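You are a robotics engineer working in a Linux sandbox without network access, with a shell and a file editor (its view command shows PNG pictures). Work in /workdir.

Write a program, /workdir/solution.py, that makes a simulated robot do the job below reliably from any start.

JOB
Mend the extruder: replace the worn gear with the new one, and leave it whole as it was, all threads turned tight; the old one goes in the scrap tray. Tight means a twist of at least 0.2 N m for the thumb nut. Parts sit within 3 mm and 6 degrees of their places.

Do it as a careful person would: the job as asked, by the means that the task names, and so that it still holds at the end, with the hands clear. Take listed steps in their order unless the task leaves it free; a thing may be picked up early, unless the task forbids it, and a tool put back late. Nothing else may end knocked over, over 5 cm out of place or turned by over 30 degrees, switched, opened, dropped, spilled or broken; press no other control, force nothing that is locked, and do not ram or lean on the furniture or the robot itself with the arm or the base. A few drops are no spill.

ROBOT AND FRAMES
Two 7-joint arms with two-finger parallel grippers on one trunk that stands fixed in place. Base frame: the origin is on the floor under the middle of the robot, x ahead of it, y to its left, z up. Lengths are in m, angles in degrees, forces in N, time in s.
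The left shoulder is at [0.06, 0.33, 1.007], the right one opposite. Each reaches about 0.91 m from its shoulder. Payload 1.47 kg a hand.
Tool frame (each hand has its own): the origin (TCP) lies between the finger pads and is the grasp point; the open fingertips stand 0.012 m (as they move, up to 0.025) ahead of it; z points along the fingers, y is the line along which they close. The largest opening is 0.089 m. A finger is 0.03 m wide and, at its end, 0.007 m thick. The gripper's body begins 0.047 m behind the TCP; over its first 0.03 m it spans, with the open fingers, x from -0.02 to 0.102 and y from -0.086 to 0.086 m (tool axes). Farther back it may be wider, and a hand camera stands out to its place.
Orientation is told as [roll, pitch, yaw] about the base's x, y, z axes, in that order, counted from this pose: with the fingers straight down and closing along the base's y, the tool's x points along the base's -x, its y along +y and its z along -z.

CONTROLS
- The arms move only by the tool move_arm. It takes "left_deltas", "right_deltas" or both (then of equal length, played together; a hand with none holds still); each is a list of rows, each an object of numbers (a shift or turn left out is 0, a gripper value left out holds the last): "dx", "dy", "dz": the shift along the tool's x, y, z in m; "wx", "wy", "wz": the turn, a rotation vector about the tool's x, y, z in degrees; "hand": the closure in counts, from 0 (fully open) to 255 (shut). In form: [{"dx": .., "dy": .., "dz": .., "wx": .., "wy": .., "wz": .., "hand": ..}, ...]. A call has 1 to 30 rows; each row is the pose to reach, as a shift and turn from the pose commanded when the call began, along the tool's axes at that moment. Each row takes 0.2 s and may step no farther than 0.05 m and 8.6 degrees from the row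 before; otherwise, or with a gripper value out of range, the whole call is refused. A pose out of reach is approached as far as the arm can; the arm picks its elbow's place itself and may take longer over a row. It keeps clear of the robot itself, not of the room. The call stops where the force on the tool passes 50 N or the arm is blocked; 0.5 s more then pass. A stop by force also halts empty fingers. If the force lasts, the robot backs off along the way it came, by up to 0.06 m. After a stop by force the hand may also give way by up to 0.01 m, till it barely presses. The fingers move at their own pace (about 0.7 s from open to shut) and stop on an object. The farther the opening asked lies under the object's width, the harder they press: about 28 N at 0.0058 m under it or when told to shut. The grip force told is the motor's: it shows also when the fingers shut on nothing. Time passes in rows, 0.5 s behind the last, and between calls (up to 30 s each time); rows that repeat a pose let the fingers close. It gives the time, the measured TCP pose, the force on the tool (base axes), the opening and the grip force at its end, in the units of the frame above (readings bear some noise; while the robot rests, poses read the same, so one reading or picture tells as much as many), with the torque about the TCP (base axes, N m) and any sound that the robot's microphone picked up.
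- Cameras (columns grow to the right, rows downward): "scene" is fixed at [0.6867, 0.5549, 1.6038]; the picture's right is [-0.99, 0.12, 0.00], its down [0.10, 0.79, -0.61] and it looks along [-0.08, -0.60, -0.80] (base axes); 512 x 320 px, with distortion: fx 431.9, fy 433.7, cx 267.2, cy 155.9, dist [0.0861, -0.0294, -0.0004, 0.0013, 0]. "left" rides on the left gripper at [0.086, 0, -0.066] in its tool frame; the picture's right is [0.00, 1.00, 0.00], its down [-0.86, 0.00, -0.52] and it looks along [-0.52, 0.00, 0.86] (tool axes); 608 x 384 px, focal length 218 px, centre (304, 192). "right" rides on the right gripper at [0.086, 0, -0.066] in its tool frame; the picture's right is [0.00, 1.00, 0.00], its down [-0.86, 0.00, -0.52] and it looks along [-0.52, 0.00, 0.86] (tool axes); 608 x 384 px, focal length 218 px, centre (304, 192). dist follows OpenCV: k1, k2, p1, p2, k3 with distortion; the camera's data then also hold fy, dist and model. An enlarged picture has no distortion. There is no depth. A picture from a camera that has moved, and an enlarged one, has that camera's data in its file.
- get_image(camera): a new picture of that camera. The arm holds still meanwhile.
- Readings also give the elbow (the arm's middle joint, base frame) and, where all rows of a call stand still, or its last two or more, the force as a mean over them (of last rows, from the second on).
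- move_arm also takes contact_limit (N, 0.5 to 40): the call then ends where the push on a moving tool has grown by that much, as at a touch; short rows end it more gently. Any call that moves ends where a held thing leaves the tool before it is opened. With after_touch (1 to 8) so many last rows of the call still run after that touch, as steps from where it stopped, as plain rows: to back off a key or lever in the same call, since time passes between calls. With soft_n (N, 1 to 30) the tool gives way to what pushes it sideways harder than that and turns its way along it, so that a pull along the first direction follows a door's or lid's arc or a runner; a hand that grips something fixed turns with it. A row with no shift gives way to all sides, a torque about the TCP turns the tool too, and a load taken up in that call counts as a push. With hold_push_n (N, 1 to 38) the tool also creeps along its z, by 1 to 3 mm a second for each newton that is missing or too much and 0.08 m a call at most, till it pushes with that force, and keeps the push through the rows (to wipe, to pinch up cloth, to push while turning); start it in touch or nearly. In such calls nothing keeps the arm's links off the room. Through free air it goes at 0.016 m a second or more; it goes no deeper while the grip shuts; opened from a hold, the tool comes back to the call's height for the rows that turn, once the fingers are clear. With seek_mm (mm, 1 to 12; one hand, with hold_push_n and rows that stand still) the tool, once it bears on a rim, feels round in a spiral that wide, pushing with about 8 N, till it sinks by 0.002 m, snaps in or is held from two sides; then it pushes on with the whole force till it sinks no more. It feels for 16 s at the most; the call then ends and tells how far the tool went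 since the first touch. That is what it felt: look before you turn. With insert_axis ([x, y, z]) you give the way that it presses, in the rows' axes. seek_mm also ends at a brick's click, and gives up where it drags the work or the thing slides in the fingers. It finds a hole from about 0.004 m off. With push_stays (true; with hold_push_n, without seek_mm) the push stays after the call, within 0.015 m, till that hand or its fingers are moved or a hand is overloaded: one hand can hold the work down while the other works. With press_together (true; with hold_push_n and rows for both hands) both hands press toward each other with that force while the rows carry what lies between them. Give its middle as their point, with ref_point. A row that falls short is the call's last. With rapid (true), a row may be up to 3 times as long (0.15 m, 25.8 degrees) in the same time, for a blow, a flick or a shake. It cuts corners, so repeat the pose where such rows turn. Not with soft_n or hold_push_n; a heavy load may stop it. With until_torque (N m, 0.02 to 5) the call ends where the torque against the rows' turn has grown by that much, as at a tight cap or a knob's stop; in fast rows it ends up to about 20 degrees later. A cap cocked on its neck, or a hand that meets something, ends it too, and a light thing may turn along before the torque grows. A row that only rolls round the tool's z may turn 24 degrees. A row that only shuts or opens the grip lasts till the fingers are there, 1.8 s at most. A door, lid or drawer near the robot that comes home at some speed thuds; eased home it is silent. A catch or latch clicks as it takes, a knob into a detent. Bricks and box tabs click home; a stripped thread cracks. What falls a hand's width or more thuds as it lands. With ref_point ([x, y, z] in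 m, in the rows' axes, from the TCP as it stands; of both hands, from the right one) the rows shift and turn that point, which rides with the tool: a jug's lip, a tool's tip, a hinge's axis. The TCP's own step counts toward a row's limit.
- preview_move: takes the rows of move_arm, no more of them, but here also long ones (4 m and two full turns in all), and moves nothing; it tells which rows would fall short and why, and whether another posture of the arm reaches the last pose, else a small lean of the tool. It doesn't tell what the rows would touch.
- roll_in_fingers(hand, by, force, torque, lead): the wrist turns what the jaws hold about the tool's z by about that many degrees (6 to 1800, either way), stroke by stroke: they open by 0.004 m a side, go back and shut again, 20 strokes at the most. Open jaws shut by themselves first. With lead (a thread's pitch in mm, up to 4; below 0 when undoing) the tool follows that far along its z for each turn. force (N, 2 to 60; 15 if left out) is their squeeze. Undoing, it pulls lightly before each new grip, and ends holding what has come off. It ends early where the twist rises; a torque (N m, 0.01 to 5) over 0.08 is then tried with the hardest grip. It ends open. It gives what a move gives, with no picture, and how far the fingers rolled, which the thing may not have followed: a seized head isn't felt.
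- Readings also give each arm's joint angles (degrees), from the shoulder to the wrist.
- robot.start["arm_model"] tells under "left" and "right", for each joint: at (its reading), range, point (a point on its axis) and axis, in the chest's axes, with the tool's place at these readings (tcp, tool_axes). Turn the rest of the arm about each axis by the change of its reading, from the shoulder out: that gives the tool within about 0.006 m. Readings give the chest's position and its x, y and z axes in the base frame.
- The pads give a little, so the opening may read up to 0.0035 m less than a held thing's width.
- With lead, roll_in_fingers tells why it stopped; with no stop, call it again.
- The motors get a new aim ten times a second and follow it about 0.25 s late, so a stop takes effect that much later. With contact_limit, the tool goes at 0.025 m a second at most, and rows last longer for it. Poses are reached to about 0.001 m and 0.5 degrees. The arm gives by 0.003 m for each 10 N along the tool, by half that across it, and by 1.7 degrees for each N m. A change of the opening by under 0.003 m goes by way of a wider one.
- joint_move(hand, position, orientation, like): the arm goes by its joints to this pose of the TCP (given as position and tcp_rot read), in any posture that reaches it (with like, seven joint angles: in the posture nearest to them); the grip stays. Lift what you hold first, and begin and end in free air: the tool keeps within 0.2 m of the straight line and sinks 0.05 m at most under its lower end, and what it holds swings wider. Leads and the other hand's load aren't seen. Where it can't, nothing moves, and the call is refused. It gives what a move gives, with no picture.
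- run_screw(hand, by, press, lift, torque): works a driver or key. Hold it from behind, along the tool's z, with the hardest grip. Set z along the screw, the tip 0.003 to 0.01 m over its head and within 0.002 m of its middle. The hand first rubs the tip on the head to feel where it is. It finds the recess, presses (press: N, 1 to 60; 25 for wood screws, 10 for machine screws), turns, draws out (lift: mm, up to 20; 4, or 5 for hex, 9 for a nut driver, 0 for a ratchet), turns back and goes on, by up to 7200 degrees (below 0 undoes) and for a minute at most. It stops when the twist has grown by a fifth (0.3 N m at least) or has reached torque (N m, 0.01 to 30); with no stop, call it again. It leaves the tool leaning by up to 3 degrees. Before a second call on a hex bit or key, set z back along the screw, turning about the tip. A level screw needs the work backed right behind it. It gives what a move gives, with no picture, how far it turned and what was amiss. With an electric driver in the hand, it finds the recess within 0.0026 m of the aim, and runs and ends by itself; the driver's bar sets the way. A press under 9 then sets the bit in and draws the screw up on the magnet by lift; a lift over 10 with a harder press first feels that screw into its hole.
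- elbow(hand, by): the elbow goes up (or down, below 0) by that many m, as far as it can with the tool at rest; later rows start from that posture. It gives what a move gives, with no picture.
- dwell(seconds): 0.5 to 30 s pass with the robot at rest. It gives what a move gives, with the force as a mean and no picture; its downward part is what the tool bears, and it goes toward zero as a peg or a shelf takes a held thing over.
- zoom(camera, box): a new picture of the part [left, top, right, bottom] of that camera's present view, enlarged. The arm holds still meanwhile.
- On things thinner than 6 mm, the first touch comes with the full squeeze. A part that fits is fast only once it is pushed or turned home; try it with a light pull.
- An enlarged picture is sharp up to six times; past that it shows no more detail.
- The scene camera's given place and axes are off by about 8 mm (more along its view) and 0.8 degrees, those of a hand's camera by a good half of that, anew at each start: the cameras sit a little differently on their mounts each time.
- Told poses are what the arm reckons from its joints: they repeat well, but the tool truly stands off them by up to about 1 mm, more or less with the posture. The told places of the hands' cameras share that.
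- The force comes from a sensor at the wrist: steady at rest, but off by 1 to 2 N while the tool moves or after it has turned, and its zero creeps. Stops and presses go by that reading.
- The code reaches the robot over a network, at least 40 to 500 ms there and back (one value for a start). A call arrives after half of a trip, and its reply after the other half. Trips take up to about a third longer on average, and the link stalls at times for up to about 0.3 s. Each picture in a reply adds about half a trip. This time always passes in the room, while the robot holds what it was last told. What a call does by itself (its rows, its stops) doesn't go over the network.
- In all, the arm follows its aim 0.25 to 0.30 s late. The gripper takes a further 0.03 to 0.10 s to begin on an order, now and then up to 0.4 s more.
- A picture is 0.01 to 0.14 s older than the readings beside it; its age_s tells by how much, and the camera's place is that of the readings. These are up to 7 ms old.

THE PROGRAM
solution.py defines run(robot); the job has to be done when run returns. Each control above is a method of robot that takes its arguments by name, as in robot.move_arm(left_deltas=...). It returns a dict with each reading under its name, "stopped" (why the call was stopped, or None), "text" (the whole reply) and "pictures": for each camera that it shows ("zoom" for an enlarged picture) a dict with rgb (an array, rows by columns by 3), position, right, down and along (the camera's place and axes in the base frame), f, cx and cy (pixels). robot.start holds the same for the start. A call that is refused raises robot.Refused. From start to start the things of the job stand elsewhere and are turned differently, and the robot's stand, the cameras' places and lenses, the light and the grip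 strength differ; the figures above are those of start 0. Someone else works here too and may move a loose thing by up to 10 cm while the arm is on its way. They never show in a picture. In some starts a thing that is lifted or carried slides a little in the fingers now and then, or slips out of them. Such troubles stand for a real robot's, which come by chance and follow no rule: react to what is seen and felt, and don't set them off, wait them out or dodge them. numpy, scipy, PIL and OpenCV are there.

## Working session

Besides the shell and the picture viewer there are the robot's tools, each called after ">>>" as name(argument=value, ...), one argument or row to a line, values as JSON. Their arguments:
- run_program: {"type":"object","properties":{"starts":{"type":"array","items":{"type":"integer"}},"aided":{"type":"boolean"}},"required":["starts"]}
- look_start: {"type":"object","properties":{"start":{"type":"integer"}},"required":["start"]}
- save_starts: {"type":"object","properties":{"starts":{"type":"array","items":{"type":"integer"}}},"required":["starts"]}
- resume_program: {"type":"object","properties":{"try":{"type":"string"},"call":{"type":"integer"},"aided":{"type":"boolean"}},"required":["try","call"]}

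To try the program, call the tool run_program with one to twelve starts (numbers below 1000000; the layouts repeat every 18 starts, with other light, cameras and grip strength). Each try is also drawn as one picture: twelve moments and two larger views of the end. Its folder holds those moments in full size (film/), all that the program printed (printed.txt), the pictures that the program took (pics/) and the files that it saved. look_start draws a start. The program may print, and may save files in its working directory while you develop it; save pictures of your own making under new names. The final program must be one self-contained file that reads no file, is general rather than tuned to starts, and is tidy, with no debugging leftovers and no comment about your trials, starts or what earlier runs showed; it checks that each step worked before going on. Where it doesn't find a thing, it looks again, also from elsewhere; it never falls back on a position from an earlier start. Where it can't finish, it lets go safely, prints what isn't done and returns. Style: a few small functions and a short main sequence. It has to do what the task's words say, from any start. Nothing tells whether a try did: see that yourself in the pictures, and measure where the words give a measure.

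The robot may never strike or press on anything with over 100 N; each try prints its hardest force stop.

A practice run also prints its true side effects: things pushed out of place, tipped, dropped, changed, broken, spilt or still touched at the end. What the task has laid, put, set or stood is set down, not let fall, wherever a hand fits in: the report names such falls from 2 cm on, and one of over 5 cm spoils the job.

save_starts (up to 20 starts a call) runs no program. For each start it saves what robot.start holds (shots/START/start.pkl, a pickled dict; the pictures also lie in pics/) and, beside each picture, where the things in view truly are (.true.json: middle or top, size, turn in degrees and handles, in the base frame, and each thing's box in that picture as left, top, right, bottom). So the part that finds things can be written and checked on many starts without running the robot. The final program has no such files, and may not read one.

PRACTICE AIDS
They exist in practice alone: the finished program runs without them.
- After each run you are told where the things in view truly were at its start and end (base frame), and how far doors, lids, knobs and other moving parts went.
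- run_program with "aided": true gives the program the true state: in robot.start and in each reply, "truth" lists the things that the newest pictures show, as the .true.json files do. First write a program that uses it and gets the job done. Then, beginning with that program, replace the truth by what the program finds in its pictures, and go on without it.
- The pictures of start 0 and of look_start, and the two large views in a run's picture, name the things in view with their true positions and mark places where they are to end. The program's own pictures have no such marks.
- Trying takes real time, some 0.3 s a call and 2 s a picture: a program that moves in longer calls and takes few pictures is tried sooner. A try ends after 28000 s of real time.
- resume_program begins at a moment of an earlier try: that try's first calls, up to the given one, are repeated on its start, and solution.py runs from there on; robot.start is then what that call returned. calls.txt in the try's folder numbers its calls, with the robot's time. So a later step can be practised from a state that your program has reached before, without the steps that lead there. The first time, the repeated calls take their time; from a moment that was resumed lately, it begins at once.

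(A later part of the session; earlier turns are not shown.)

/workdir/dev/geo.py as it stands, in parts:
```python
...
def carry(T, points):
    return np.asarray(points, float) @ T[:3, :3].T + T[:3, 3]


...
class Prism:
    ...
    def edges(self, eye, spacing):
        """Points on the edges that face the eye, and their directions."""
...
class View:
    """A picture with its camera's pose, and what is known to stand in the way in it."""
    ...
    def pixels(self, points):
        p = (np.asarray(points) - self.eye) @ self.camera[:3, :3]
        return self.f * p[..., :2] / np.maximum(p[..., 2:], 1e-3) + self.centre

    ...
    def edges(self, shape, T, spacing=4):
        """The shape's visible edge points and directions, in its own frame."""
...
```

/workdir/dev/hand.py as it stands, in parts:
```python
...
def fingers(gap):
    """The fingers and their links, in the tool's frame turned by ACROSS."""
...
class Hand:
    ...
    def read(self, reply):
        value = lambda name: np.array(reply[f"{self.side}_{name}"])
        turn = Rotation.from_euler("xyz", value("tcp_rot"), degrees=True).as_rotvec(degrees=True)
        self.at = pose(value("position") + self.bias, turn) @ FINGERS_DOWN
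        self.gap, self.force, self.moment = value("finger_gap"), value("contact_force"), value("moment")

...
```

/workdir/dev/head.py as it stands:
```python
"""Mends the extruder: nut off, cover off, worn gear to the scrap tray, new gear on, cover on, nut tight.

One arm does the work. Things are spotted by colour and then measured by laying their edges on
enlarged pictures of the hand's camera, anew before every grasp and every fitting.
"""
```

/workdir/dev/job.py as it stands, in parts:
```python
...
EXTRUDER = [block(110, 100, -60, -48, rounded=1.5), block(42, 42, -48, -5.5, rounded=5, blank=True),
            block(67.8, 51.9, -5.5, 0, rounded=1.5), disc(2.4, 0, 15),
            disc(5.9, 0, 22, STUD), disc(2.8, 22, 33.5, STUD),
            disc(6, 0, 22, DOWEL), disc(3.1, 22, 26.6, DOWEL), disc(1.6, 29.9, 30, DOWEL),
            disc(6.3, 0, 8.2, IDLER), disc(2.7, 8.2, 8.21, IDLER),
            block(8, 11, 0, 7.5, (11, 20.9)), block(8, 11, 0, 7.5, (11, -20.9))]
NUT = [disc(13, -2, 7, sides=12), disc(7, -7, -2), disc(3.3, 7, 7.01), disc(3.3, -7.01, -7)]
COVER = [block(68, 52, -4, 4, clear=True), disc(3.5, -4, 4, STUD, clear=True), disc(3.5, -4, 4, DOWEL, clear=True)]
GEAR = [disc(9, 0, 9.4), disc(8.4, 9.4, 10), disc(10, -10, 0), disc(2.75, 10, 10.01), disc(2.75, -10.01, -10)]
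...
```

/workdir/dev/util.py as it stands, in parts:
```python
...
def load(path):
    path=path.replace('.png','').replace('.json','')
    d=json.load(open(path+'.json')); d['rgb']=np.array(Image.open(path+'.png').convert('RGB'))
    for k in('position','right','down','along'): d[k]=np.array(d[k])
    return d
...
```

```bash
cd /workdir; cut -c1-260 runs/007_start1/log.txt | sed -n 1,75p
```

```text
  #1 t3 unfold<choose_hand<<module><_run_c n1 h  p[ 340.  -410.3 1056.5] r[0.1, 0.1, -66.0] F[-0.1, 0.2, -0.4] Mz0.02 gap88.8
  #2 t4 unfold<choose_hand<<module><_run_c n1 h  p[ 423.8  120.7 1006.9] r[0.1, -0.2, 10.0] F[0.2, -0.1, 0.0] Mz0.0 gap88.8
  #3 t6 grip<survey<<module> n2 h140  p[ 423.8  121.  1007. ] r[0.0, -0.2, 10.0] F[0.1, -0.1, -0.1] Mz0.0 gap40.0
FIT #4 fingers calibrate<survey<run<run share 0.92 at [ 423.3  125.9 1006.6] yaw -169.8 lean 90.0 moved [-0.9  4.8  0.2] intool [ 0.   4.9 -0.2]  cpu 0.5 bias [ 0.4  0.1 -0.5]
  #5 t8 travel<overviews<find_extruder n1 h  p[ 423.8  121.  1007. ] r[0.0, -0.2, 10.0] F[0.0, 0.0, 0.0] Mz0.0 gap40.0
  #6 t10 travel<overviews<find_extruder n6 h0  p[572.9  34.9 989.6] r[0.2, 0.3, 10.0] F[0.2, -0.1, -0.1] Mz0.0 gap88.8
FIT #8 extruder find_extruder<survey<run share 0.78 at [572.2  22.  798.5] yaw -135.0 lean 0.0 moved [ 0.5  0.6 -1.5] intool [  2.4 -13.  190.7] true ([0.571, 0.023, 0.788], -135.0, 0) cpu 11.5 bias [ 0.2  0.  -0.4]
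  #9 t22 travel<overviews<find n1 h  p[572.7  35.  991. ] r[0.2, 0.2, 10.0] F[0.0, 0.0, 0.0] Mz0.0 gap88.8
  #10 t23 travel<overviews<find n2 h0  p[571.2  22.  990.2] r[-0.1, -0.2, 9.0] F[0.1, -0.1, -0.1] Mz0.0 gap88.8
FIT #12 gear find<survey<run share 0.84 at [721.6  14.5 749.2] yaw 0.0 lean 0.0 moved [ 8.7 -0.  -0.8] intool [-146.1  -30.9  241.1] true ([0.721, 0.015, 0.75], 121.0, 0) cpu 0.1 bias [ 0.3  0.2 -0.5]
  #13 t25 travel<approach<survey n1 h  p[571.2  22.1 990.3] r[-0.1, -0.3, 9.0] F[0.1, -0.1, -0.1] Mz0.0 gap88.8
  #14 t27 travel<approach<survey n4 h143  p[605.6  27.3 897.6] r[0.0, 10.4, 0.2] F[-0.2, -0.1, 0.2] Mz-0.01 gap38.7
FIT #15 nut sight<approach<survey share 0.97 at [600.6  27.2 835.9] yaw -135.5 lean 0.0 moved [-0.6  0.2  0.4] intool [-5.8 -0.  61.1] true ([0.6, 0.028, 0.837], -135.0, 0) cpu 0.7 bias [ 0.3 -0.  -0.5]
  #16 t30 settle<approach<survey n3 h  p[604.8  26.4 874. ] r[-0.1, 9.9, -0.5] F[-0.2, -0.1, 0.0] Mz-0.01 gap38.7
  #17 t31 settle<approach<survey n1 h  p[605.   27.4 874.1] r[-0.1, 9.9, -0.5] F[-0.1, -0.2, 0.0] Mz-0.01 gap38.7
  #18 t32 settle<approach<survey n1 h  p[604.1  27.8 873. ] r[-0.1, 9.9, -0.5] F[-0.1, -0.1, 0.0] Mz-0.01 gap38.7
  #19 t32 settle<approach<survey n1 h  p[605.1  26.3 874.6] r[0.5, 10.2, -0.4] F[0.2, -0.1, 0.1] Mz-0.01 gap38.7
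  #20 t35 lower<approach<survey n9 h {'contact_limit': 5} p[604.3  26.6 858.1] r[0.5, 10.2, -0.4] F[0.1, -0.2, 0.1] Mz0.0 gap38.7
FIT #21 nut sight<survey<run share 1.00 at [600.7  27.2 836.1] yaw -135.0 lean 0.0 moved [ 0.1 -0.   0.2] intool [ 0.1  0.3 21.7] true ([0.6, 0.028, 0.837], -135.0, 0) cpu 0.5 bias [ 0.4  0.1 -0.7]
  #22 t37 travel<approach<undo_nut n2 h  p[605.   26.5 905.2] r[0.5, 10.2, -0.4] F[-0.3, -0.1, 0.2] Mz0.0 gap38.7
  #23 t38 travel<approach<undo_nut n2 h143  p[604.7  27.4 897.6] r[-0.1, 9.9, -0.5] F[-0.3, -0.2, 0.1] Mz0.0 gap38.7
FIT #24 nut sight<approach<undo_nut share 0.94 at [600.8  27.5 836.2] yaw -135.1 lean 0.0 moved [0.  0.3 0.1] intool [-6.2 -0.4 60.6] true ([0.6, 0.028, 0.837], -135.0, 0) cpu 0.7 bias [ 0.4  0.5 -0.7]
  #25 t41 settle<approach<undo_nut n3 h  p[605.1  27.3 874.9] r[-0.1, 9.9, 0.0] F[-0.2, -0.1, 0.0] Mz0.01 gap38.7
  #26 t42 settle<approach<undo_nut n1 h  p[604.4  26.5 873.6] r[-0.1, 9.9, 0.0] F[-0.1, -0.1, 0.0] Mz0.01 gap38.7
  #27 t43 settle<approach<undo_nut n1 h  p[604.5  26.6 873.7] r[-0.1, 9.9, 0.0] F[0.0, -0.1, -0.1] Mz0.0 gap38.7
  #28 t44 settle<approach<undo_nut n1 h  p[604.9  27.4 874.9] r[0.0, 10.4, 0.0] F[0.0, 0.0, 0.2] Mz0.0 gap38.7
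  #29 t47 lower<approach<undo_nut n9 h {'contact_limit': 5} p[605.3  27.3 858.1] r[0.0, 10.4, 0.0] F[-0.1, 0.1, -0.1] Mz0.0 gap38.7
  #30 t48 grip<regrip_nut<undo_nut n2 h143  p[605.3  27.3 858.4] r[0.0, 10.4, 0.0] F[-0.1, 0.1, -0.1] Mz0.0 gap38.7
  #31 t49 roll<regrip_nut<undo_nut n1 h  p[605.2  27.6 858.6] r[3.0, 9.7, 16.0] F[-0.1, 0.0, -0.1] Mz0.0 gap38.7
FIT #32 nut sight<regrip_nut<undo_nut share 0.96 at [600.9  27.5 836.2] yaw -135.0 lean 0.0 moved [0.2 0.1 0. ] intool [ 1.1  0.  22.3] true ([0.6, 0.028, 0.837], -135.0, 0) cpu 0.5 bias [ 0.7  0.1 -0.6]
  #33 t51 settle<regrip_nut<undo_nut n4 h  p[599.9  27.1 857.9] r[0.0, 0.0, 30.1] F[0.3, 0.2, -0.2] Mz0.0 gap38.7
  #34 t52 settle<regrip_nut<undo_nut n1 h  p[599.9  27.  857.9] r[0.0, 0.0, 30.0] F[0.0, -0.1, -0.3] Mz0.0 gap38.7
  #35 t53 settle<regrip_nut<undo_nut n1 h  p[600.3  28.  858. ] r[0.0, 0.0, 30.0] F[0.1, -0.1, -0.1] Mz0.0 gap38.7
  #36 t54 settle<regrip_nut<undo_nut n1 h  p[600.3  27.9 858. ] r[0.0, 0.0, 30.0] F[0.1, 0.0, -0.1] Mz0.0 gap38.7
  #37 t56 grip<close_on<regrip_nut<undo_nut n2 h255  p[600.3  27.1 858.2] r[0.0, 0.0, 30.0] F[0.6, 0.8, 0.2] Mz-0.02 gap25.3
  #38 t57 rise<undo_nut n1 h  p[600.4  27.1 858.2] r[0.0, 0.0, 29.9] F[-1.8, 1.9, 5.7] Mz-0.03 gap25.3
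  #39 t59 roll<turn_nut<undo_nut n10 h  p[600.3  27.3 858.4] r[0.0, 0.2, 89.6] F[-1.9, 2.5, 6.4] Mz-0.05 gap25.3
  #40 t60 rise<undo_nut n1 h  p[600.2  27.2 858.4] r[-0.1, 0.2, 89.6] F[1.3, 0.8, 0.3] Mz-0.02 gap25.3
  #41 t63 roll<turn_nut<undo_nut n11 h  p[600.3  27.2 858.8] r[0.0, -0.1, -60.1] F[0.0, 0.1, -0.1] Mz0.0 gap24.8
  #42 t65 grip<regrip_nut<undo_nut n2 h143  p[600.3  27.2 858.8] r[0.0, -0.1, -60.1] F[0.2, 0.0, -0.2] Mz-0.01 gap38.7
  #43 t68 roll<regrip_nut<undo_nut n15 h  p[600.9  26.9 858.3] r[0.1, -0.1, 15.3] F[0.0, -0.2, -0.4] Mz0.0 gap38.7
FIT #44 nut sight<regrip_nut<undo_nut share 0.94 at [600.9  27.5 836.9] yaw -133.6 lean 0.0 moved [-0.1 -0.  -0.1] intool [ 0.8 -0.  21.1] true ([0.6, 0.028, 0.838], 137.0, 0) cpu 0.7 bias [ 0.7  0.9 -0.3]
  #45 t71 settle<regrip_nut<undo_nut n2 h  p[599.8  27.  858.7] r[0.1, -0.1, 1.4] F[-0.1, -0.2, -0.1] Mz0.0 gap38.7
  #46 t72 settle<regrip_nut<undo_nut n1 h  p[599.8  26.9 858.7] r[0.0, -0.1, 1.4] F[0.0, -0.1, -0.2] Mz0.01 gap38.7
  #47 t73 settle<regrip_nut<undo_nut n1 h  p[600.6  26.8 857.7] r[0.1, 0.0, 1.4] F[-0.1, 0.1, -0.2] Mz0.01 gap38.7
  #48 t74 settle<regrip_nut<undo_nut n1 h  p[600.6  25.6 858.9] r[-0.4, 0.1, 1.4] F[0.0, -0.1, -0.2] Mz0.01 gap38.7
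  #49 t75 grip<close_on<regrip_nut<undo_nut n2 h255  p[600.5  26.9 858.8] r[-0.3, 0.1, 1.5] F[-0.2, 2.6, 0.4] Mz0.02 gap25.9
  #50 t79 roll<turn_nut<undo_nut n14 h  p[600.4  26.9 859.5] r[-0.1, -0.1, -88.3] F[1.3, 2.6, -0.4] Mz-0.05 gap25.9
  #51 t80 grip<regrip_nut<undo_nut n2 h143  p[600.2  26.3 859.6] r[-0.1, -0.1, -88.8] F[0.5, 0.0, -0.3] Mz-0.02 gap38.7
  #52 t84 roll<regrip_nut<undo_nut n13 h  p[600.5  26.7 859.7] r[-0.3, 0.4, 15.4] F[0.0, 0.1, -0.2] Mz0.0 gap38.7
FIT #53 nut sight<regrip_nut<undo_nut share 0.94 at [600.9  27.  837.4] yaw -133.9 lean 0.0 moved [ 0.1 -0.5 -0.2] intool [-0.7  0.6 21.2] true ([0.601, 0.027, 0.838], 46.0, 0) cpu 0.6 bias [-0.  -0.3 -1. ]
  #54 t86 settle<regrip_nut<undo_nut n2 h  p[600.5  27.  859.5] r[0.3, 0.0, 1.2] F[-0.1, -0.3, -0.2] Mz0.0 gap38.7
  #55 t87 settle<regrip_nut<undo_nut n1 h  p[600.3  26.8 859.2] r[-0.1, 0.2, 1.2] F[-0.3, -0.1, 0.0] Mz0.01 gap38.7
  #56 t88 settle<regrip_nut<undo_nut n1 h  p[601.5  27.7 859.4] r[-0.2, -0.3, 1.2] F[-0.1, 0.0, 0.2] Mz0.01 gap38.7
  #57 t89 settle<regrip_nut<undo_nut n1 h  p[601.3  26.7 859.7] r[0.4, 0.0, 1.2] F[0.0, -0.2, 0.0] Mz0.01 gap38.7
  #58 t90 grip<close_on<regrip_nut<undo_nut n2 h255  p[601.1  26.8 859.5] r[0.4, 0.0, 1.2] F[-0.3, -0.2, 0.1] Mz0.0 gap25.9
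  #59 t94 roll<turn_nut<undo_nut n14 h  p[600.7  26.5 860.2] r[-0.1, 0.0, -88.9] F[-0.2, -2.1, -0.3] Mz-0.05 gap25.9
  #60 t95 grip<regrip_nut<undo_nut n2 h143  p[601.   27.4 861.2] r[-0.1, 0.0, -88.9] F[0.3, 0.1, -0.2] Mz-0.02 gap38.7
  #61 t99 roll<regrip_nut<undo_nut n13 h  p[601.1  26.7 861.3] r[0.2, -0.3, 15.4] F[0.2, 0.2, 0.2] Mz0.0 gap38.7
FIT #62 nut sight<regrip_nut<undo_nut share 0.96 at [601.2  27.  838.3] yaw -134.7 lean 0.0 moved [0.3 0.  0.1] intool [ 0.3  0.4 22.1] true ([0.601, 0.027, 0.839], -44.0, 0) cpu 0.6 bias [ 0.4 -0.  -0.9]
  #63 t101 settle<regrip_nut<undo_nut n2 h  p[600.2  27.5 859.5] r[-0.1, 0.1, 30.4] F[-0.1, 0.2, 0.1] Mz-0.01 gap38.7
  #64 t102 settle<regrip_nut<undo_nut n1 h  p[601.3  27.5 860.2] r[-0.1, 0.1, 30.3] F[-0.2, -0.1, 0.1] Mz0.0 gap38.7
  #65 t103 settle<regrip_nut<undo_nut n1 h  p[600.6  26.2 860.6] r[0.1, -0.2, 30.2] F[0.4, 0.1, -0.1] Mz0.0 gap38.7
  #66 t104 settle<regrip_nut<undo_nut n1 h  p[601.1  27.7 860.5] r[-0.1, 0.1, 30.8] F[0.0, -0.2, -0.2] Mz0.0 gap38.7
  #67 t105 grip<close_on<regrip_nut<undo_nut n2 h255  p[601.2  27.5 860.6] r[-0.1, 0.1, 30.7] F[0.8, -0.7, -0.1] Mz-0.01 gap24.8
  #68 t109 roll<turn_nut<undo_nut n14 h  p[600.6  27.1 861.6] r[-0.2, 0.0, -59.4] F[-0.9, -2.4, 0.0] Mz-0.02 gap24.3
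  #69 t110 grip<regrip_nut<undo_nut n2 h143  p[601.1  27.8 861.6] r[-0.3, 0.0, -59.4] F[0.1, -0.1, -0.1] Mz-0.01 gap39.2
  #70 t114 roll<regrip_nut<undo_nut n15 h  p[600.6  27.8 861. ] r[0.3, 0.0, 15.8] F[-0.2, -0.1, -0.2] Mz0.0 gap39.2
FIT #71 nut sight<regrip_nut<undo_nut share 0.97 at [601.2  27.2 839.3] yaw -128.6 lean 0.0 moved [-0.   0.2  0.2] intool [-0.4 -0.4 21.4] true ([0.601, 0.027, 0.84], -129.0, 0) cpu 1.0 bias [ 0.1 -0.3 -0.3]
  #72 t116 settle<regrip_nut<undo_nut n2 h  p[601.   27.7 860.5] r[-0.1, 0.2, 6.4] F[-0.3, -0.3, -0.2] Mz0.01 gap39.2
  #73 t118 grip<close_on<regrip_nut<undo_nut n2 h255  p[601.1  27.1 860.6] r[-0.1, 0.1, 6.5] F[0.7, -1.2, 0.0] Mz0.02 gap25.9
  #74 t122 roll<turn_nut<undo_nut n14 h  p[600.6  26.7 861.1] r[-0.1, -0.3, -83.7] F[-0.6, -2.3, -0.1] Mz-0.01 gap25.9
  #75 t123 grip<regrip_nut<undo_nut n2 h143  p[601.   27.5 861.7] r[-0.1, -0.4, -83.7] F[0.3, 0.0, -0.1] Mz-0.02 gap38.7
  #76 t126 roll<regrip_nut<undo_nut n14 h  p[600.9  27.2 861.2] r[-0.1, 0.1, 15.6] F[-0.2, -0.1, -0.2] Mz0.01 gap38.7
FIT #77 nut sight<regrip_nut<undo_nut share 0.98 at [601.1  27.2 839.9] yaw -128.9 lean 0.0 moved [-0.  -0.1 -0.1] intool [ 0.3 -0.1 20.6] true ([0.601, 0.027, 0.841], 141.0, 0) cpu 0.6 bias [ 0.5  0.3 -0.6]
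```

View /workdir/runs/007_start1/film.png

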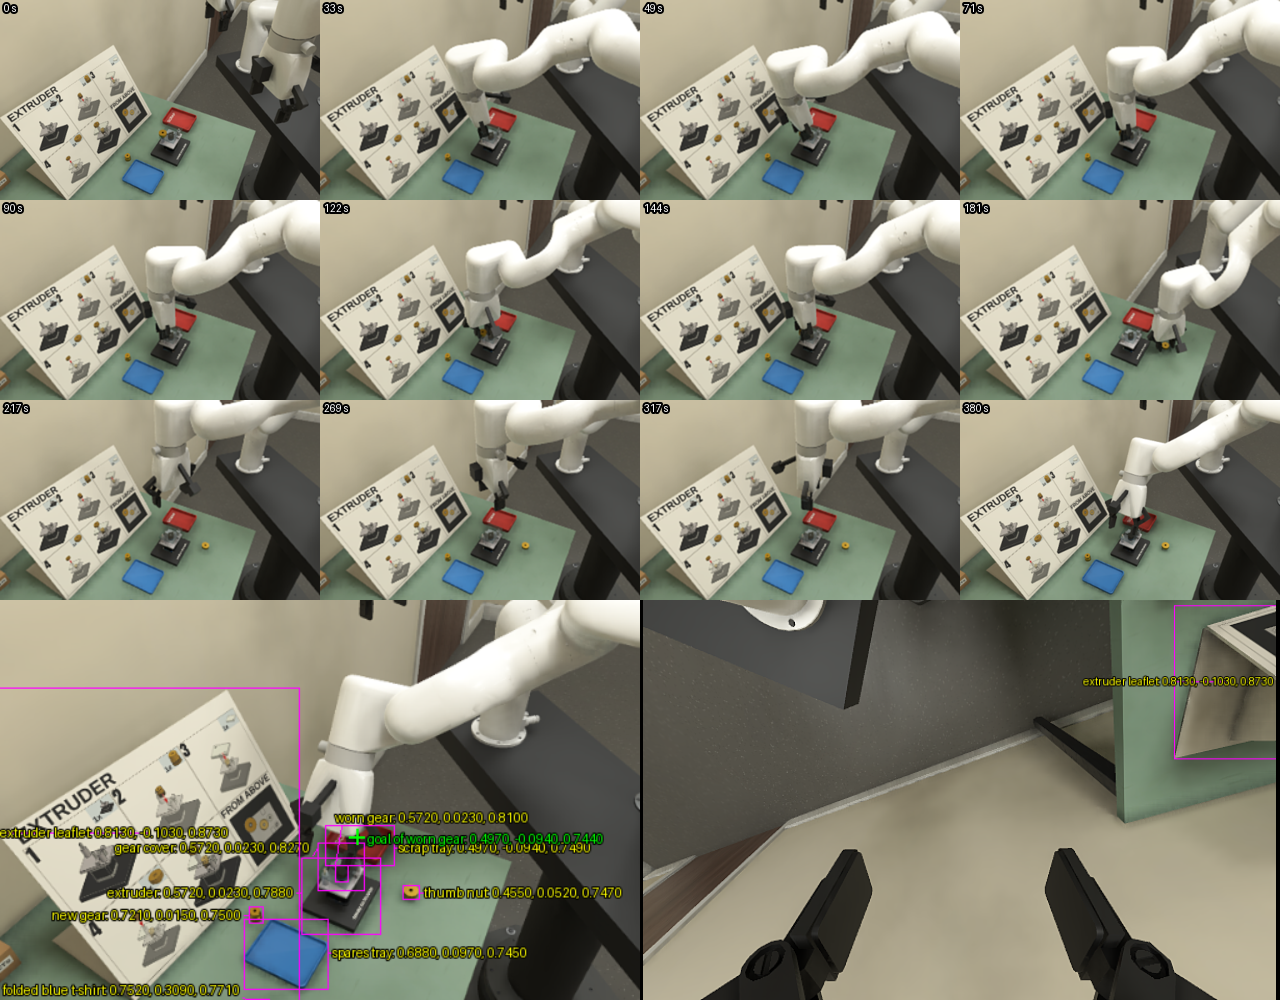

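```bash
cd /workdir; cut -c1-250 runs/007_start1/log.txt | sed -n '96,215p' | grep -v "settle<"
```

```text
  #98 t166 on_thread<undo_nut n7 h {'contact_limit': 3} p[601.2  26.7 866.4] r[0.0, 0.0, -84.0] F[0.0, 0.2, -0.5] Mz0.0 gap25.9
  #99 t168 lift<undo_nut n4 h {'contact_limit': 5} p[600.7  26.9 876.7] r[0.0, 0.0, -84.0] F[0.1, -0.1, -0.4] Mz0.0 gap25.9
FIT #100 nut sight_held<lift<undo_nut<run share 1.00 at [601.4  27.4 854.8] yaw 140.8 lean 0.3 moved [ 0.5 -0.5 -0.4] intool [-0.2 -0.  21.1] true ([0.601, 0.027, 0.856], -129.0, 0) cpu 0.6 bias [ 0.7  0.6 -0.7]
  #101 t170 lay_aside n2 h  p[600.8  26.9 920.1] r[-0.1, 0.0, -84.0] F[-0.2, -0.2, -0.7] Mz0.0 gap25.9
  #103 t172 travel<set_down<lay_aside n1 h  p[600.9  26.6 920. ] r[0.0, 0.0, -84.0] F[0.0, -0.2, -0.3] Mz0.0 gap25.9
  #104 t175 travel<set_down<lay_aside n7 h  p[455.7  51.5 797.8] r[0.1, 0.2, -89.9] F[-0.2, 0.1, -0.5] Mz0.0 gap25.9
FIT #105 nut sight_held<set_down<lay_aside<run share 1.00 at [456.3  51.9 775.8] yaw 135.0 lean 0.1 moved [-0.  0.  0.] intool [-0.1 -0.  21.1] true ([0.456, 0.052, 0.777], -135.0, 0) cpu 0.6 bias [ 0.6  0.5 -0.8]
  #106 t177 set_down<lay_aside n2 h  p[455.6  52.  773.6] r[0.1, 0.3, -89.9] F[0.0, 0.0, -0.5] Mz0.01 gap25.9
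  #107 t179 lower<set_down<lay_aside n7 h {'contact_limit': 3} p[455.4  51.2 767.9] r[0.1, 0.2, -89.9] F[0.0, -0.1, -0.2] Mz0.0 gap25.9 STOP stopped in row 6 (left hand): the force on the tool changed by as much as was asked; the commanded pose now l
  #108 t181 grip<let_go<set_down<lay_aside n2 h143  p[455.5  52.2 767.9] r[0.1, 0.2, -89.9] F[-0.1, 0.0, -0.2] Mz-0.01 gap38.7
  #109 t182 rise<let_go<set_down n3 h  p[455.1  52.6 797.1] r[0.1, 0.2, -89.9] F[0.0, -0.1, -0.3] Mz0.0 gap38.7
FIT #110 nut sight<lay_aside<run share 0.99 at [455.8  52.2 746.4] yaw 135.0 lean 0.0 moved [-0.1  0.6  0.5] intool [-1.  -0.2 49.8] true ([0.455, 0.052, 0.747], -135.0, 0) cpu 0.5 bias [ 0.9  0.4 -0.9]
  #111 t185 travel<approach<take n3 h  p[454.9  51.8 904.9] r[0.2, 0.1, -89.9] F[-0.1, 0.1, -0.4] Mz0.0 gap38.7
  #112 t187 travel<approach<take n7 h65  p[571.5  20.5 885.5] r[0.0, 0.1, -134.9] F[-0.1, -0.1, -0.1] Mz-0.01 gap65.9
FIT #113 cover sight<approach<take share 0.53 at [580.5  25.1 821.3] yaw -135.0 lean 0.0 moved [ 8.3  3.1 -3.2] intool [ 8.9  3.  63.1] true ([0.572, 0.023, 0.826], -135.0, 0) cpu 0.5 bias [ 0.5  0.3 -1.1]
  #114 t189 travel<overviews<find n3 h  p[571.2  20.6 989.9] r[0.0, 0.2, -134.8] F[0.0, 0.1, -0.2] Mz-0.01 gap65.6
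  #115 t194 travel<overviews<find n20 h0  p[571.   20.9 990. ] r[-0.1, -0.1, 70.3] F[-0.1, -0.1, 0.0] Mz0.0 gap88.8
  #116 t196 travel<overviews<find n9 h0  p[571.3  21.7 990.3] r[0.0, -0.1, 8.8] F[-0.5, -0.1, -0.2] Mz0.03 gap88.8
FIT #118 cover find<approach<take share 0.30 at [532.2 -43.1 713.5] yaw -44.8 lean 0.0 moved [  2.7  13.1 -29.6] intool [ 49.3 -58.1 275.9] true ([0.572, 0.023, 0.826], -135.0, 0) cpu 1.4 bias [ 0.2  0.5 -0.9]
FIT #119 cover find<approach<take share 0.16 at [646.1 -52.  765.1] yaw -51.0 lean 0.0 moved [-2.3 -5.2 22. ] intool [-61.9 -84.6 224.5] true ([0.572, 0.023, 0.826], -135.0, 0) cpu 1.7 bias [ 0.2  0.5 -0.9]
FIT #120 cover find<approach<take share 0.14 at [482.2  44.1 757.2] yaw 19.2 lean 0.0 moved [12.2 -7.9 14.1] intool [ 85.2  35.7 232.1] true ([0.572, 0.023, 0.826], -135.0, 0) cpu 1.7 bias [ 0.2  0.5 -0.9]
FIT #121 cover find<approach<take share 0.23 at [ 591.7 -131.   734.3] yaw 39.3 lean 0.0 moved [11.7  4.3 -8.8] intool [   4.2 -154.2  255.3] true ([0.572, 0.023, 0.826], -135.0, 0) cpu 1.5 bias [ 0.2  0.5 -0.9]
  #122 t205 travel<overviews<find n1 h  p[571.3  21.8 990.2] r[0.0, -0.1, 8.9] F[-0.4, -0.1, -0.1] Mz0.02 gap88.8
  #123 t210 travel<overviews<find n20 h0  p[572.1  21.9 990. ] r[-0.2, -0.1, 164.7] F[0.2, 0.2, -0.3] Mz-0.02 gap88.8
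  #124 t214 travel<overviews<find n17 h0  p[572.1  21.6 989.9] r[0.0, -0.1, -71.0] F[0.1, -0.1, -0.1] Mz0.0 gap88.8
FIT #126 cover find<approach<take share 0.38 at [640.4  53.7 722.2] yaw -44.9 lean 0.0 moved [  8.2 -10.3 -20.9] intool [  8.1  74.3 267.2] true ([0.572, 0.023, 0.826], -135.0, 0) cpu 1.6 bias [ 0.7  0.9 -0.4]
FIT #127 cover find<approach<take share 0.14 at [485.4  45.6 750.8] yaw 23.0 lean 0.0 moved [11.7 -6.2  7.7] intool [ 50.7 -74.9 238.6] true ([0.572, 0.023, 0.826], -135.0, 0) cpu 1.7 bias [ 0.7  0.9 -0.4]
FIT #128 cover find<approach<take share 0.31 at [770.  206.2 738.5] yaw -48.6 lean 0.0 moved [11.5 12.9 -4.6] intool [110.3 246.4 250.5] true ([0.572, 0.023, 0.826], -135.0, 0) cpu 1.1 bias [ 0.7  0.8 -0.4]
  #129 t221 travel<overviews<find n1 h  p[572.1  21.6 989.9] r[0.0, -0.1, -71.1] F[0.0, 0.0, -0.1] Mz0.0 gap88.8
  #130 t226 travel<overviews<find n20 h0  p[571.9  21.3 989.6] r[-0.1, -0.1, 130.5] F[0.2, 0.0, -0.5] Mz-0.02 gap88.8
  #131 t228 travel<overviews<find n5 h0  p[571.8  21.4 989.2] r[-0.2, -0.2, 99.0] F[0.3, 0.1, -0.1] Mz-0.01 gap88.8
FIT #133 cover find<approach<take share 0.11 at [597.9 -19.8 762.7] yaw 80.6 lean 0.0 moved [-15.4   5.1  19.6] intool [ 45.1 -17.8 225.7] true ([0.572, 0.023, 0.826], -135.0, 0) cpu 1.1 bias [ 0.8 -0.3 -0.7]
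FIT #134 cover find<approach<take share 0.23 at [524.5  -6.6 773.2] yaw 45.1 lean 0.0 moved [15.6 -2.6 30.1] intool [ 20.5  52.5 215.1] true ([0.572, 0.023, 0.826], -135.0, 0) cpu 1.3 bias [ 0.8 -0.3 -0.7]
FIT #135 cover find<approach<take share 0.27 at [729.1 104.  718.6] yaw -48.2 lean 0.0 moved [ -5.   19.9 -24.5] intool [ -56.3 -166.9  270.5] true ([0.572, 0.023, 0.826], -135.0, 0) cpu 1.8 bias [ 0.8 -0.3 -0.7]
FIT #136 cover find<approach<take share 0.35 at [743.3   6.4 771.4] yaw 39.0 lean 0.0 moved [-24.4   9.6  28.3] intool [  42.1 -165.7  217.4] true ([0.572, 0.023, 0.826], -135.0, 0) cpu 1.2 bias [ 0.8 -0.3 -0.7]
  #137 t236 travel<overviews<find n1 h  p[571.7  21.4 990.2] r[-0.2, -0.2, 99.1] F[0.0, 0.0, 0.0] Mz-0.01 gap88.8
  #138 t239 travel<overviews<find n14 h0  p[570.8  21.7 990.2] r[0.0, -0.1, -161.0] F[0.2, 0.0, -0.4] Mz-0.02 gap88.8
FIT #140 cover find<approach<take share 0.00 at [604.6  15.5 723.9] yaw 45.0 lean 0.0 moved [-15.3  -0.7 -19.2] intool [ 29.4  16.8 265.3] true ([0.572, 0.023, 0.826], -135.0, 0) cpu 0.9 bias [ 1.2  0.7 -0.9]
FIT #141 cover find<approach<take share 0.16 at [539.3  39.5 755.2] yaw -90.6 lean 0.0 moved [ 13.2 -15.2  12.1] intool [-24.7 -27.1 234.1] true ([0.572, 0.023, 0.826], -135.0, 0) cpu 0.8 bias [ 1.2  0.6 -1. ]
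FIT #142 cover find<approach<take share 0.41 at [542.4 -28.3 771.7] yaw -44.9 lean 0.0 moved [11.7  8.  28.6] intool [-43.7  38.2 217.7] true ([0.572, 0.023, 0.826], -135.0, 0) cpu 1.3 bias [ 1.2  0.6 -1. ]
FIT #143 cover find<approach<take share 0.23 at [670.5 -53.6 756.9] yaw 39.0 lean 0.0 moved [-16.2  16.2  13.8] intool [ 69.3 103.5 232.3] true ([0.572, 0.023, 0.826], -135.0, 0) cpu 1.3 bias [ 1.2  0.6 -1. ]
  #144 t246 travel<overviews<find n1 h  p[570.9  22.  990.1] r[0.0, -0.1, -161.1] F[0.3, 0.2, -0.4] Mz-0.02 gap88.8
  #145 t248 travel<overviews<find n8 h0  p[571.5  22.2 990. ] r[0.0, -0.1, 148.8] F[0.1, 0.0, -0.4] Mz-0.01 gap88.8
FIT #147 cover find<approach<take share 0.75 at [548.5  50.6 748.1] yaw 44.9 lean 0.0 moved [ 16.9 -14.3   4.9] intool [-35.  -11.7 241.3] true ([0.572, 0.023, 0.826], -135.0, 0) cpu 0.9 bias [ 1.1  0.1 -0.6]
  #148 t251 travel<approach<take n1 h  p[571.5  22.1 990. ] r[-0.1, -0.1, 148.9] F[0.0, 0.0, -0.3] Mz-0.01 gap88.8
  #149 t254 travel<approach<take n13 h65  p[550.4  49.1 813.2] r[0.7, -0.1, -134.9] F[2.7, -1.6, 6.7] Mz0.01 gap70.7
FIT #150 cover sight<approach<take share 0.00 at [554.3  39.  739.5] yaw 44.9 lean 0.0 moved [  5.8 -11.6  -8.6] intool [-5.5  8.6 72.3] true ([0.572, 0.023, 0.827], -136.0, 10) cpu 0.2 bias [ 1.2  0.5 -1.5]
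  #151 t257 travel<overviews<find n5 h  p[548.5  49.  985.5] r[0.0, 0.2, -134.9] F[0.3, 0.0, -0.5] Mz-0.02 gap66.4
  #152 t262 travel<overviews<find n20 h0  p[563.5  28.2 985.1] r[0.7, -0.5, 70.4] F[-0.4, -0.5, -0.3] Mz0.0 gap88.3
  #153 t264 travel<overviews<find n9 h0  p[569.2  21.3 985.3] r[0.6, 0.3, 8.8] F[-0.5, -0.2, 0.0] Mz0.03 gap88.3
FIT #155 cover find<approach<take share 0.20 at [647.9 -57.4 769.7] yaw 39.0 lean 0.0 moved [ 1.2 -8.5 26.6] intool [-66.1 -92.  213.4] true ([0.572, 0.022, 0.826], -135.0, 0) cpu 1.8 bias [ 0.7 -0.1 -0.8]
FIT #156 cover find<approach<take share 0.05 at [483.2  61.6 745.8] yaw 55.4 lean 0.0 moved [11.8 10.6  2.7] intool [ 77.8  50.8 239.7] true ([0.572, 0.022, 0.826], -135.0, 0) cpu 2.2 bias [ 0.6 -0.1 -0.8]
FIT #157 cover find<approach<take share 0.23 at [ 596.3 -135.8  724.4] yaw 39.1 lean 0.0 moved [ 16.9   4.2 -18.7] intool [  -3.4 -161.9  258.4] true ([0.572, 0.022, 0.826], -135.0, 0) cpu 1.5 bias [ 0.6 -0.1 -0.8]
FIT #158 cover find<approach<take share 0.25 at [717.3 -18.3 748.6] yaw 39.0 lean 0.0 moved [-17.    9.2   5.5] intool [-141.   -64.3  234.4] true ([0.572, 0.022, 0.826], -135.0, 0) cpu 1.1 bias [ 0.6 -0.1 -0.8]
  #159 t274 travel<overviews<find n1 h  p[569.1  21.1 989.8] r[0.6, 0.3, 8.9] F[-0.5, -0.1, 0.0] Mz0.03 gap88.3
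  #160 t278 travel<overviews<find n20 h0  p[571.   21.2 990. ] r[0.1, 0.2, 164.3] F[0.0, 0.2, -0.4] Mz-0.02 gap88.3
  #161 t282 travel<overviews<find n17 h0  p[571.7  21.8 989.5] r[0.0, -0.1, -70.9] F[-0.1, -0.1, -0.3] Mz0.0 gap88.3
FIT #163 cover find<approach<take share 0.36 at [631.8  57.  740.9] yaw -44.9 lean 0.0 moved [ 2.2 -9.1 -2.2] intool [ 13.7  67.9 248.2] true ([0.572, 0.022, 0.826], -135.0, 0) cpu 1.1 bias [ 0.4  0.6 -0.4]
FIT #164 cover find<approach<take share 0.06 at [484.5  46.4 740.5] yaw -33.7 lean 0.0 moved [11.3 -4.5 -2.6] intool [ 51.5 -74.8 248.6] true ([0.572, 0.022, 0.826], -135.0, 0) cpu 1.4 bias [ 0.4  0.6 -0.4]
FIT #165 cover find<approach<take share 0.22 at [442.7 -32.2 751. ] yaw 45.0 lean 0.0 moved [-7.  19.   7.9] intool [  -9.1 -139.9  238.2] true ([0.572, 0.022, 0.826], -135.0, 0) cpu 0.9 bias [ 0.4  0.6 -0.4]
FIT #166 cover find<approach<take share 0.31 at [772.5 206.9 734.5] yaw -48.7 lean 0.0 moved [14.  13.8 -8.6] intool [109.7 249.8 254.3] true ([0.572, 0.022, 0.826], -135.0, 0) cpu 1.6 bias [ 0.4  0.6 -0.4]
  #167 t290 travel<overviews<find n1 h  p[571.6  21.8 989.6] r[0.0, -0.1, -71.0] F[-0.1, 0.1, -0.4] Mz0.01 gap88.3
  #168 t295 travel<overviews<find n20 h0  p[571.5  21.3 989.9] r[-0.3, -0.1, 130.6] F[0.3, 0.1, -0.6] Mz-0.01 gap88.3
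  #169 t297 travel<overviews<find n5 h0  p[572.4  21.4 989.2] r[-0.1, -0.2, 99.0] F[0.1, -0.1, -0.4] Mz0.0 gap88.3
FIT #171 cover find<approach<take share 0.11 at [599.1 -21.1 749.3] yaw 84.6 lean 0.0 moved [-15.6   4.9   6.2] intool [ 46.6 -18.1 239.3] true ([0.572, 0.022, 0.826], -135.0, 0) cpu 1.2 bias [ 1.  -0.3 -0.5]
FIT #172 cover find<approach<take share 0.27 at [729.4 105.4 717.5] yaw -42.3 lean 0.0 moved [ -5.1  22.5 -25.6] intool [ -57.7 -166.7  271.9] true ([0.572, 0.022, 0.826], -135.0, 0) cpu 1.2 bias [ 1.  -0.3 -0.4]
FIT #173 cover find<approach<take share 0.32 at [745.6   6.4 766.9] yaw 39.0 lean 0.0 moved [-22.7  10.1  23.8] intool [  42.5 -167.2  222. ] true ([0.572, 0.022, 0.826], -135.0, 0) cpu 0.9 bias [ 1.  -0.3 -0.5]
  #174 t302 travel<overviews<find n1 h  p[572.3  21.5 990.4] r[-0.1, -0.3, 99.1] F[0.0, 0.2, -0.2] Mz0.0 gap88.3
  #175 t306 travel<overviews<find n14 h0  p[570.7  22.1 990.1] r[-0.1, -0.2, -161.0] F[0.3, 0.0, -0.1] Mz-0.01 gap88.3
FIT #177 cover find<approach<take share 0.00 at [554.6   3.6 733.3] yaw 40.0 lean 0.0 moved [-6.3  7.7 -9.8] intool [-21.3  12.2 256.2] true ([0.572, 0.022, 0.826], -135.0, 0) cpu 0.6 bias [ 1.2  0.2 -0.7]
FIT #178 cover find<approach<take share 0.57 at [603.6  20.3 757.2] yaw 44.9 lean 0.0 moved [-13.   16.9  14.1] intool [ 30.3  12.2 232. ] true ([0.572, 0.022, 0.826], -135.0, 0) cpu 0.9 bias [ 1.2  0.2 -0.7]
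FIT #179 cover find<approach<take share 0.00 at [538.7  23.8 743.1] yaw 45.0 lean 0.0 moved [13.3 12.7  0. ] intool [-29.9 -12.1 246.5] true ([0.572, 0.022, 0.826], -135.0, 0) cpu 0.6 bias [ 1.2  0.2 -0.6]
FIT #180 cover find<approach<take share 0.13 at [488.2  49.  738.3] yaw 48.8 lean 0.0 moved [ 9.9  5.2 -4.9] intool [-69.5 -52.3 251.4] true ([0.572, 0.022, 0.826], -135.0, 0) cpu 0.7 bias [ 1.2  0.2 -0.7]
  #181 t312 travel<overviews<find n1 h  p[570.8  22.2 990.2] r[0.0, -0.2, -161.1] F[0.3, 0.1, -0.3] Mz-0.01 gap88.3
  #182 t314 travel<overviews<find n8 h0  p[571.1  21.9 990.1] r[-0.1, 0.0, 149.0] F[0.3, 0.0, -0.4] Mz-0.01 gap88.3
FIT #184 cover find<approach<take share 0.67 at [546.4  52.5 741.3] yaw 44.7 lean 0.0 moved [ 14.5 -14.1  -1.8] intool [-38.  -12.3 247.9] true ([0.572, 0.022, 0.826], -135.0, 0) cpu 1.0 bias [ 1.3  0.1 -0.9]
  #185 t317 travel<approach<take n1 h  p[571.1  21.9 990. ] r[-0.1, 0.0, 149.1] F[0.1, 0.0, -0.4] Mz-0.01 gap88.3
  #186 t320 travel<approach<take n13 h65  p[549.4  49.9 808.2] r[1.2, -0.1, -135.2] F[4.7, -3.0, 7.6] Mz0.07 gap72.0
FIT #187 cover sight<approach<take share 0.07 at [557.   50.9 748.7] yaw 49.2 lean 0.0 moved [10.6 -1.6  7.5] intool [ 4.8  2.9 58.5] true ([0.572, 0.023, 0.826], -135.0, 0) cpu 0.5 bias [ 1.3  0.5 -1. ]
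  #188 t323 travel<overviews<find n5 h  p[547.5  50.2 983.5] r[0.3, 0.1, -135.7] F[0.2, 0.0, -0.5] Mz-0.01 gap66.4
  #189 t328 travel<overviews<find n20 h0  p[563.   29.9 983.2] r[1.3, -0.4, 70.1] F[0.0, -0.3, -0.1] Mz0.01 gap88.8
  #190 t331 travel<overviews<find n9 h0  p[569.6  21.8 982.4] r[0.8, 0.6, 8.5] F[-0.4, -0.3, -0.1] Mz0.03 gap88.8
FIT #192 cover find<approach<take share 0.16 at [626.2 -40.7 760.3] yaw -45.2 lean 0.0 moved [-16.9   8.6  17.2] intool [-49.  -73.4 219.8] true ([0.572, 0.023, 0.826], -135.0, 0) cpu 2.1 bias [ 0.2  0.  -0.8]
FIT #193 cover find<approach<take share 0.24 at [ 605.7 -127.   726.1] yaw 39.1 lean 0.0 moved [ 21.3   4.2 -17. ] intool [ -16.2 -156.2  253.2] true ([0.572, 0.023, 0.826], -135.0, 0) cpu 1.8 bias [ 0.2  0.  -0.8]
FIT #194 cover find<approach<take share 0.24 at [728.8 -19.1 736.3] yaw 39.0 lean 0.0 moved [-10.5  -2.4  -6.8] intool [-153.9  -67.6  242.7] true ([0.572, 0.023, 0.826], -135.0, 0) cpu 1.1 bias [ 0.2  0.  -0.8]
  #195 t338 travel<overviews<find n1 h  p[569.4  22.  990.2] r[0.8, 0.6, 8.6] F[-0.5, -0.3, -0.1] Mz0.04 gap88.8
  #196 t343 travel<overviews<find n20 h0  p[570.6  21.7 989.7] r[0.4, 0.2, 164.6] F[0.4, 0.0, -0.2] Mz0.0 gap88.8
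  #197 t347 travel<overviews<find n17 h0  p[571.8  21.8 990.2] r[0.0, 0.0, -70.9] F[-0.1, -0.2, -0.2] Mz0.01 gap88.8
FIT #199 cover find<approach<take share 0.11 at [543.4  50.2 757. ] yaw 69.2 lean 0.0 moved [ 14.2 -11.5  13.9] intool [ 35.7 -18.3 232.7] true ([0.572, 0.023, 0.826], -135.0, 0) cpu 1.1 bias [ 0.5  0.8 -0.5]
FIT #200 cover find<approach<take share 0.45 at [617.8  61.8 775.5] yaw -44.9 lean 0.0 moved [-9.  -1.  32.4] intool [ 22.5  55.8 214.2] true ([0.572, 0.023, 0.826], -135.0, 0) cpu 1.3 bias [ 0.5  0.8 -0.5]
FIT #201 cover find<approach<take share 0.04 at [481.   46.2 745.2] yaw -40.0 lean 0.0 moved [ 7.2 -4.6  2.1] intool [ 52.3 -78.6 244.5] true ([0.572, 0.023, 0.826], -135.0, 0) cpu 1.8 bias [ 0.5  0.8 -0.5]
FIT #202 cover find<approach<take share 0.22 at [441.7 -33.4 750.6] yaw 45.1 lean 0.0 moved [-9.1 16.7  7.4] intool [ -10.2 -141.7  239.2] true ([0.572, 0.023, 0.826], -135.0, 0) cpu 1.4 bias [ 0.5  0.8 -0.5]
  #203 t356 travel<overviews<find n1 h  p[571.7  21.8 990.2] r[0.0, 0.0, -71.0] F[-0.1, -0.3, 0.0] Mz0.02 gap88.8
  #204 t361 travel<overviews<find n20 h0  p[571.7  20.7 989.8] r[-0.1, 0.0, 130.7] F[0.4, -0.1, -0.2] Mz0.0 gap88.8
  #205 t362 travel<overviews<find n5 h0  p[571.8  20.9 989.5] r[-0.2, 0.0, 99.1] F[0.1, -0.3, -0.1] Mz0.01 gap88.8
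FIT #207 cover find<approach<take share 0.11 at [599.4 -22.8 758.5] yaw 73.8 lean 0.0 moved [-14.6   4.4  15.3] intool [ 47.1 -19.3 230.3] true ([0.572, 0.023, 0.826], -135.0, 0) cpu 1.4 bias [ 0.5 -0.5 -0.8]
FIT #208 cover find<approach<take share 0.36 at [728.3 105.1 720.1] yaw -44.9 lean 0.0 moved [ -5.3  22.9 -23. ] intool [ -58.6 -166.9  269. ] true ([0.572, 0.023, 0.826], -135.0, 0) cpu 1.4 bias [ 0.6 -0.5 -0.8]
FIT #209 cover find<approach<take share 0.30 at [757.7   8.9 743.5] yaw 39.0 lean 0.0 moved [-8.7 14.1  0.4] intool [  41.1 -180.5  245.6] true ([0.572, 0.023, 0.826], -135.0, 0) cpu 1.4 bias [ 0.6 -0.5 -0.8]
  #210 t369 travel<overviews<find n1 h  p[571.8  20.9 989.4] r[-0.1, -0.1, 99.2] F[0.3, -0.3, 0.0] Mz0.01 gap88.8
  #211 t373 travel<overviews<find n14 h0  p[571.8  22.3 989.9] r[0.0, 0.0, -161.4] F[0.1, -0.1, -0.1] Mz0.0 gap88.8
FIT #213 cover find<approach<take share 0.54 at [547.6  14.4 756.3] yaw -41.0 lean 0.0 moved [21.2  5.4 13.2] intool [-26.7  -0.8 233.1] true ([0.572, 0.023, 0.826], -135.0, 0) cpu 0.9 bias [ 1.3  0.2 -0.5]
FIT #214 cover find<approach<take share 1.00 at [600.5  17.1 723.6] yaw 41.8 lean 0.0 moved [-19.6   7.7 -19.5] intool [ 24.2  13.6 265.7] true ([0.572, 0.023, 0.826], -135.0, 0) cpu 1.0 bias [ 1.3  0.2 -0.6]
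  #215 t377 travel<approach<take n1 h  p[571.8  22.3 990.1] r[0.1, 0.0, -161.4] F[0.3, 0.0, -0.2] Mz0.0 gap88.8
  #216 t380 travel<approach<take n10 h65  p[593.9   9.8 851. ] r[-1.3, 30.4, -138.1] F[-0.8, -0.4, 3.6] Mz0.03 gap69.1 STOP stopped in row 10 (left hand): the force on the tool passed its limit at 56 N (the readings are from after the stop); the comm
TROUBLE a move was cut short (stopped in row 10 (left hand): the force on the tool passed its limit at 56 N (the readings are from after the stop); the commanded pose is now the measured one) {'new gear': ([0.721, 0.015, 0.75], 121.0, 0), 'gear cover
Traceback (most recent call last):
  File "solution.py", line 1042, in run
    _run(_Logged(robot))
    ~~~~^^^^^^^^^^^^^^^^
  File "solution.py", line 966, in run
    lay_aside(cell, cell.cover)
    ~~~~~~~~~^^^^^^^^^^^^^^^^^^
  File "solution.py", line 772, in lay_aside
    take(cell, part)
    ~~~~^^^^^^^^^^^^
  File "solution.py", line 745, in take
    approach(cell, part)
    ~~~~~~~~^^^^^^^^^^^^
  File "solution.py", line 717, in approach
    cell.travel(hand.drawn_in(shifted(grasp, 0.04 * UP)), part.opening)
```

```bash
cd /workdir/dev; cat util.py; cat > f.py <<'E'
import pickle, sys
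exec(open('/workdir/dev/head.py').read()+open('/workdir/dev/geo.py').read()+open('/workdir/dev/seeing.py').read()+open('/workdir/dev/hand.py').read()+open('/workdir/dev/job.py').read())
np.set_printoptions(precision=1, suppress=True, linewidth=200)
SH={'nut':NUT,'cover':COVER,'gear':GEAR,'extruder':EXTRUDER}
def fits(run): return {f['n']:f for f in pickle.load(open(f'/workdir/runs/{run}/fits.pkl','rb'))}
def mkview(f):
    rgb=cv2.imdecode(np.frombuffer(f['png'],np.uint8),1)
    c=f['camera']
    v=View(dict(rgb=rgb,f=f['f'],cx=f['centre'][0]+.5,cy=f['centre'][1]+.5,position=c[:3,3],right=c[:3,0],down=c[:3,1],along=c[:3,2]))
    v.in_the_way=[(SH.get(n) or fingers(f['gap']),P) for n,P in f['others']]
    return v
def drawn(v,items,k=2):
    im=cv2.resize(v.rgb,None,fx=k,fy=k,interpolation=cv2.INTER_CUBIC)
    for shape,T,col in items:
        p,_=v.edges(shape,T,5)
        for u in (v.pixels(carry(T,p))+.5)*k: cv2.circle(im,(int(u[0]),int(u[1])),1,col,-1)
    return im
def save(name,ims,cols=1):
    ims=list(ims)
    while len(ims)%cols: ims.append(ims[0]*0)
    cv2.imwrite(name,np.vstack([np.hstack(ims[i:i+cols]) for i in range(0,len(ims),cols)])[...,::-1])
E
python3 - <<'E'
exec(open('/workdir/dev/f.py').read())
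F=fits('007_start1'); f=F[113]; v=mkview(f)
save('/workdir/s1.png',[drawn(v,[]),drawn(v,[(COVER,f['guess'],(255,0,0)),(COVER,f['R'],(0,0,255))])])
E
```

```text
import json,sys,glob,pickle
sys.path.insert(0,'/workdir/dev')
from geo import *
from PIL import Image
def load(path):
    path=path.replace('.png','').replace('.json','')
    d=json.load(open(path+'.json')); d['rgb']=np.array(Image.open(path+'.png').convert('RGB'))
    for k in('position','right','down','along'): d[k]=np.array(d[k])
    return d
MOUNT=np.eye(4); a=np.radians(31.15)
MOUNT[:3,:3]=np.c_[[0,1,0],[-np.cos(a),0,-np.sin(a)],[-np.sin(a),0,np.cos(a)]]; MOUNT[:3,3]=[0.086,0,-0.066]
def draw(view,items,scale=1.0,gain=1.0,text=None):
    im=cv2.resize(np.clip(view.rgb*gain,0,255).astype(np.uint8),None,fx=scale,fy=scale,interpolation=cv2.INTER_CUBIC)
    for k,(shape,T) in enumerate(items):
        p,_=view.edges(shape,T,5)
        for u,v in (view.pixels(carry(T,p))+.5)*scale-.5: cv2.circle(im,(int(u*8),int(v*8)),8,[(255,0,255),(0,255,255),(255,0,0),(0,255,0)][k%4],-1,cv2.LINE_AA,3)
    if text: cv2.putText(im,text,(3,14),0,0.45,(255,255,0),1,cv2.LINE_AA)
    return im
def tile(ims,cols,out):
    h=max(i.shape[0] for i in ims);w=max(i.shape[1] for i in ims)
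    S=np.zeros((h*((len(ims)+cols-1)//cols),w*cols,3),np.uint8)
    for k,i in enumerate(ims): S[k//cols*h:k//cols*h+i.shape[0],k%cols*w:k%cols*w+i.shape[1]]=i
    Image.fromarray(S).save(out)
def grid(T,reach,step,yaws=(0,),zs=(0,)):
    r=np.arange(-reach,reach+1e-6,step)*MM
    return [[shifted(T@spin(a),(x,y,z*MM)) for z in zs for x in r for y in r] for a in yaws]
def find(v,shape,T,reach,step,yaws,freedom,zs=(0,)):
    s,T=max((search(v,shape,g) for g in grid(T,reach,step,yaws,zs)),key=lambda a:a[0])
    return refine(v,shape,T,freedom)
np.set_printoptions(precision=2,suppress=True,linewidth=200)
from scipy.optimize import least_squares, minimize
def score(v,shape,T,blur=1.0):
    p,a=v.edges(shape,T,3)
    if not hasattr(v,'G'): v.G={}
    if blur not in v.G: v.G[blur]=v.gradients(blur)
    P=carry(T,p); return sharpness(v.G[blur],v.pixels(P)[None],v.normals(P,a@T[:3,:3].T)[None]).mean()
def told_tool(p,rpy):
    T=pose(p); T[:3,:3]=Rotation.from_euler('xyz',rpy,degrees=True).as_matrix(); return T@FINGERS_DOWN
def tip(gap): return np.sqrt(55**2-(gap/2-9)**2)-29.8
def coord_fit(f,d,names=None,steps=(0.8,0.4,0.2,0.1,0.05),free=None):
    d=np.array(d,float); best=f(d)
    for st in steps:
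        for rep in range(3):
            moved=False
            for i in (free or range(len(d))):
                for sg in(1,-1):
                    while True:
                        e=d.copy(); e[i]+=sg*st; s=f(e)
                        if s>best+1e-5: d,best,moved=e,s,True
                        else: break
            if not moved: break
    return d,best
```

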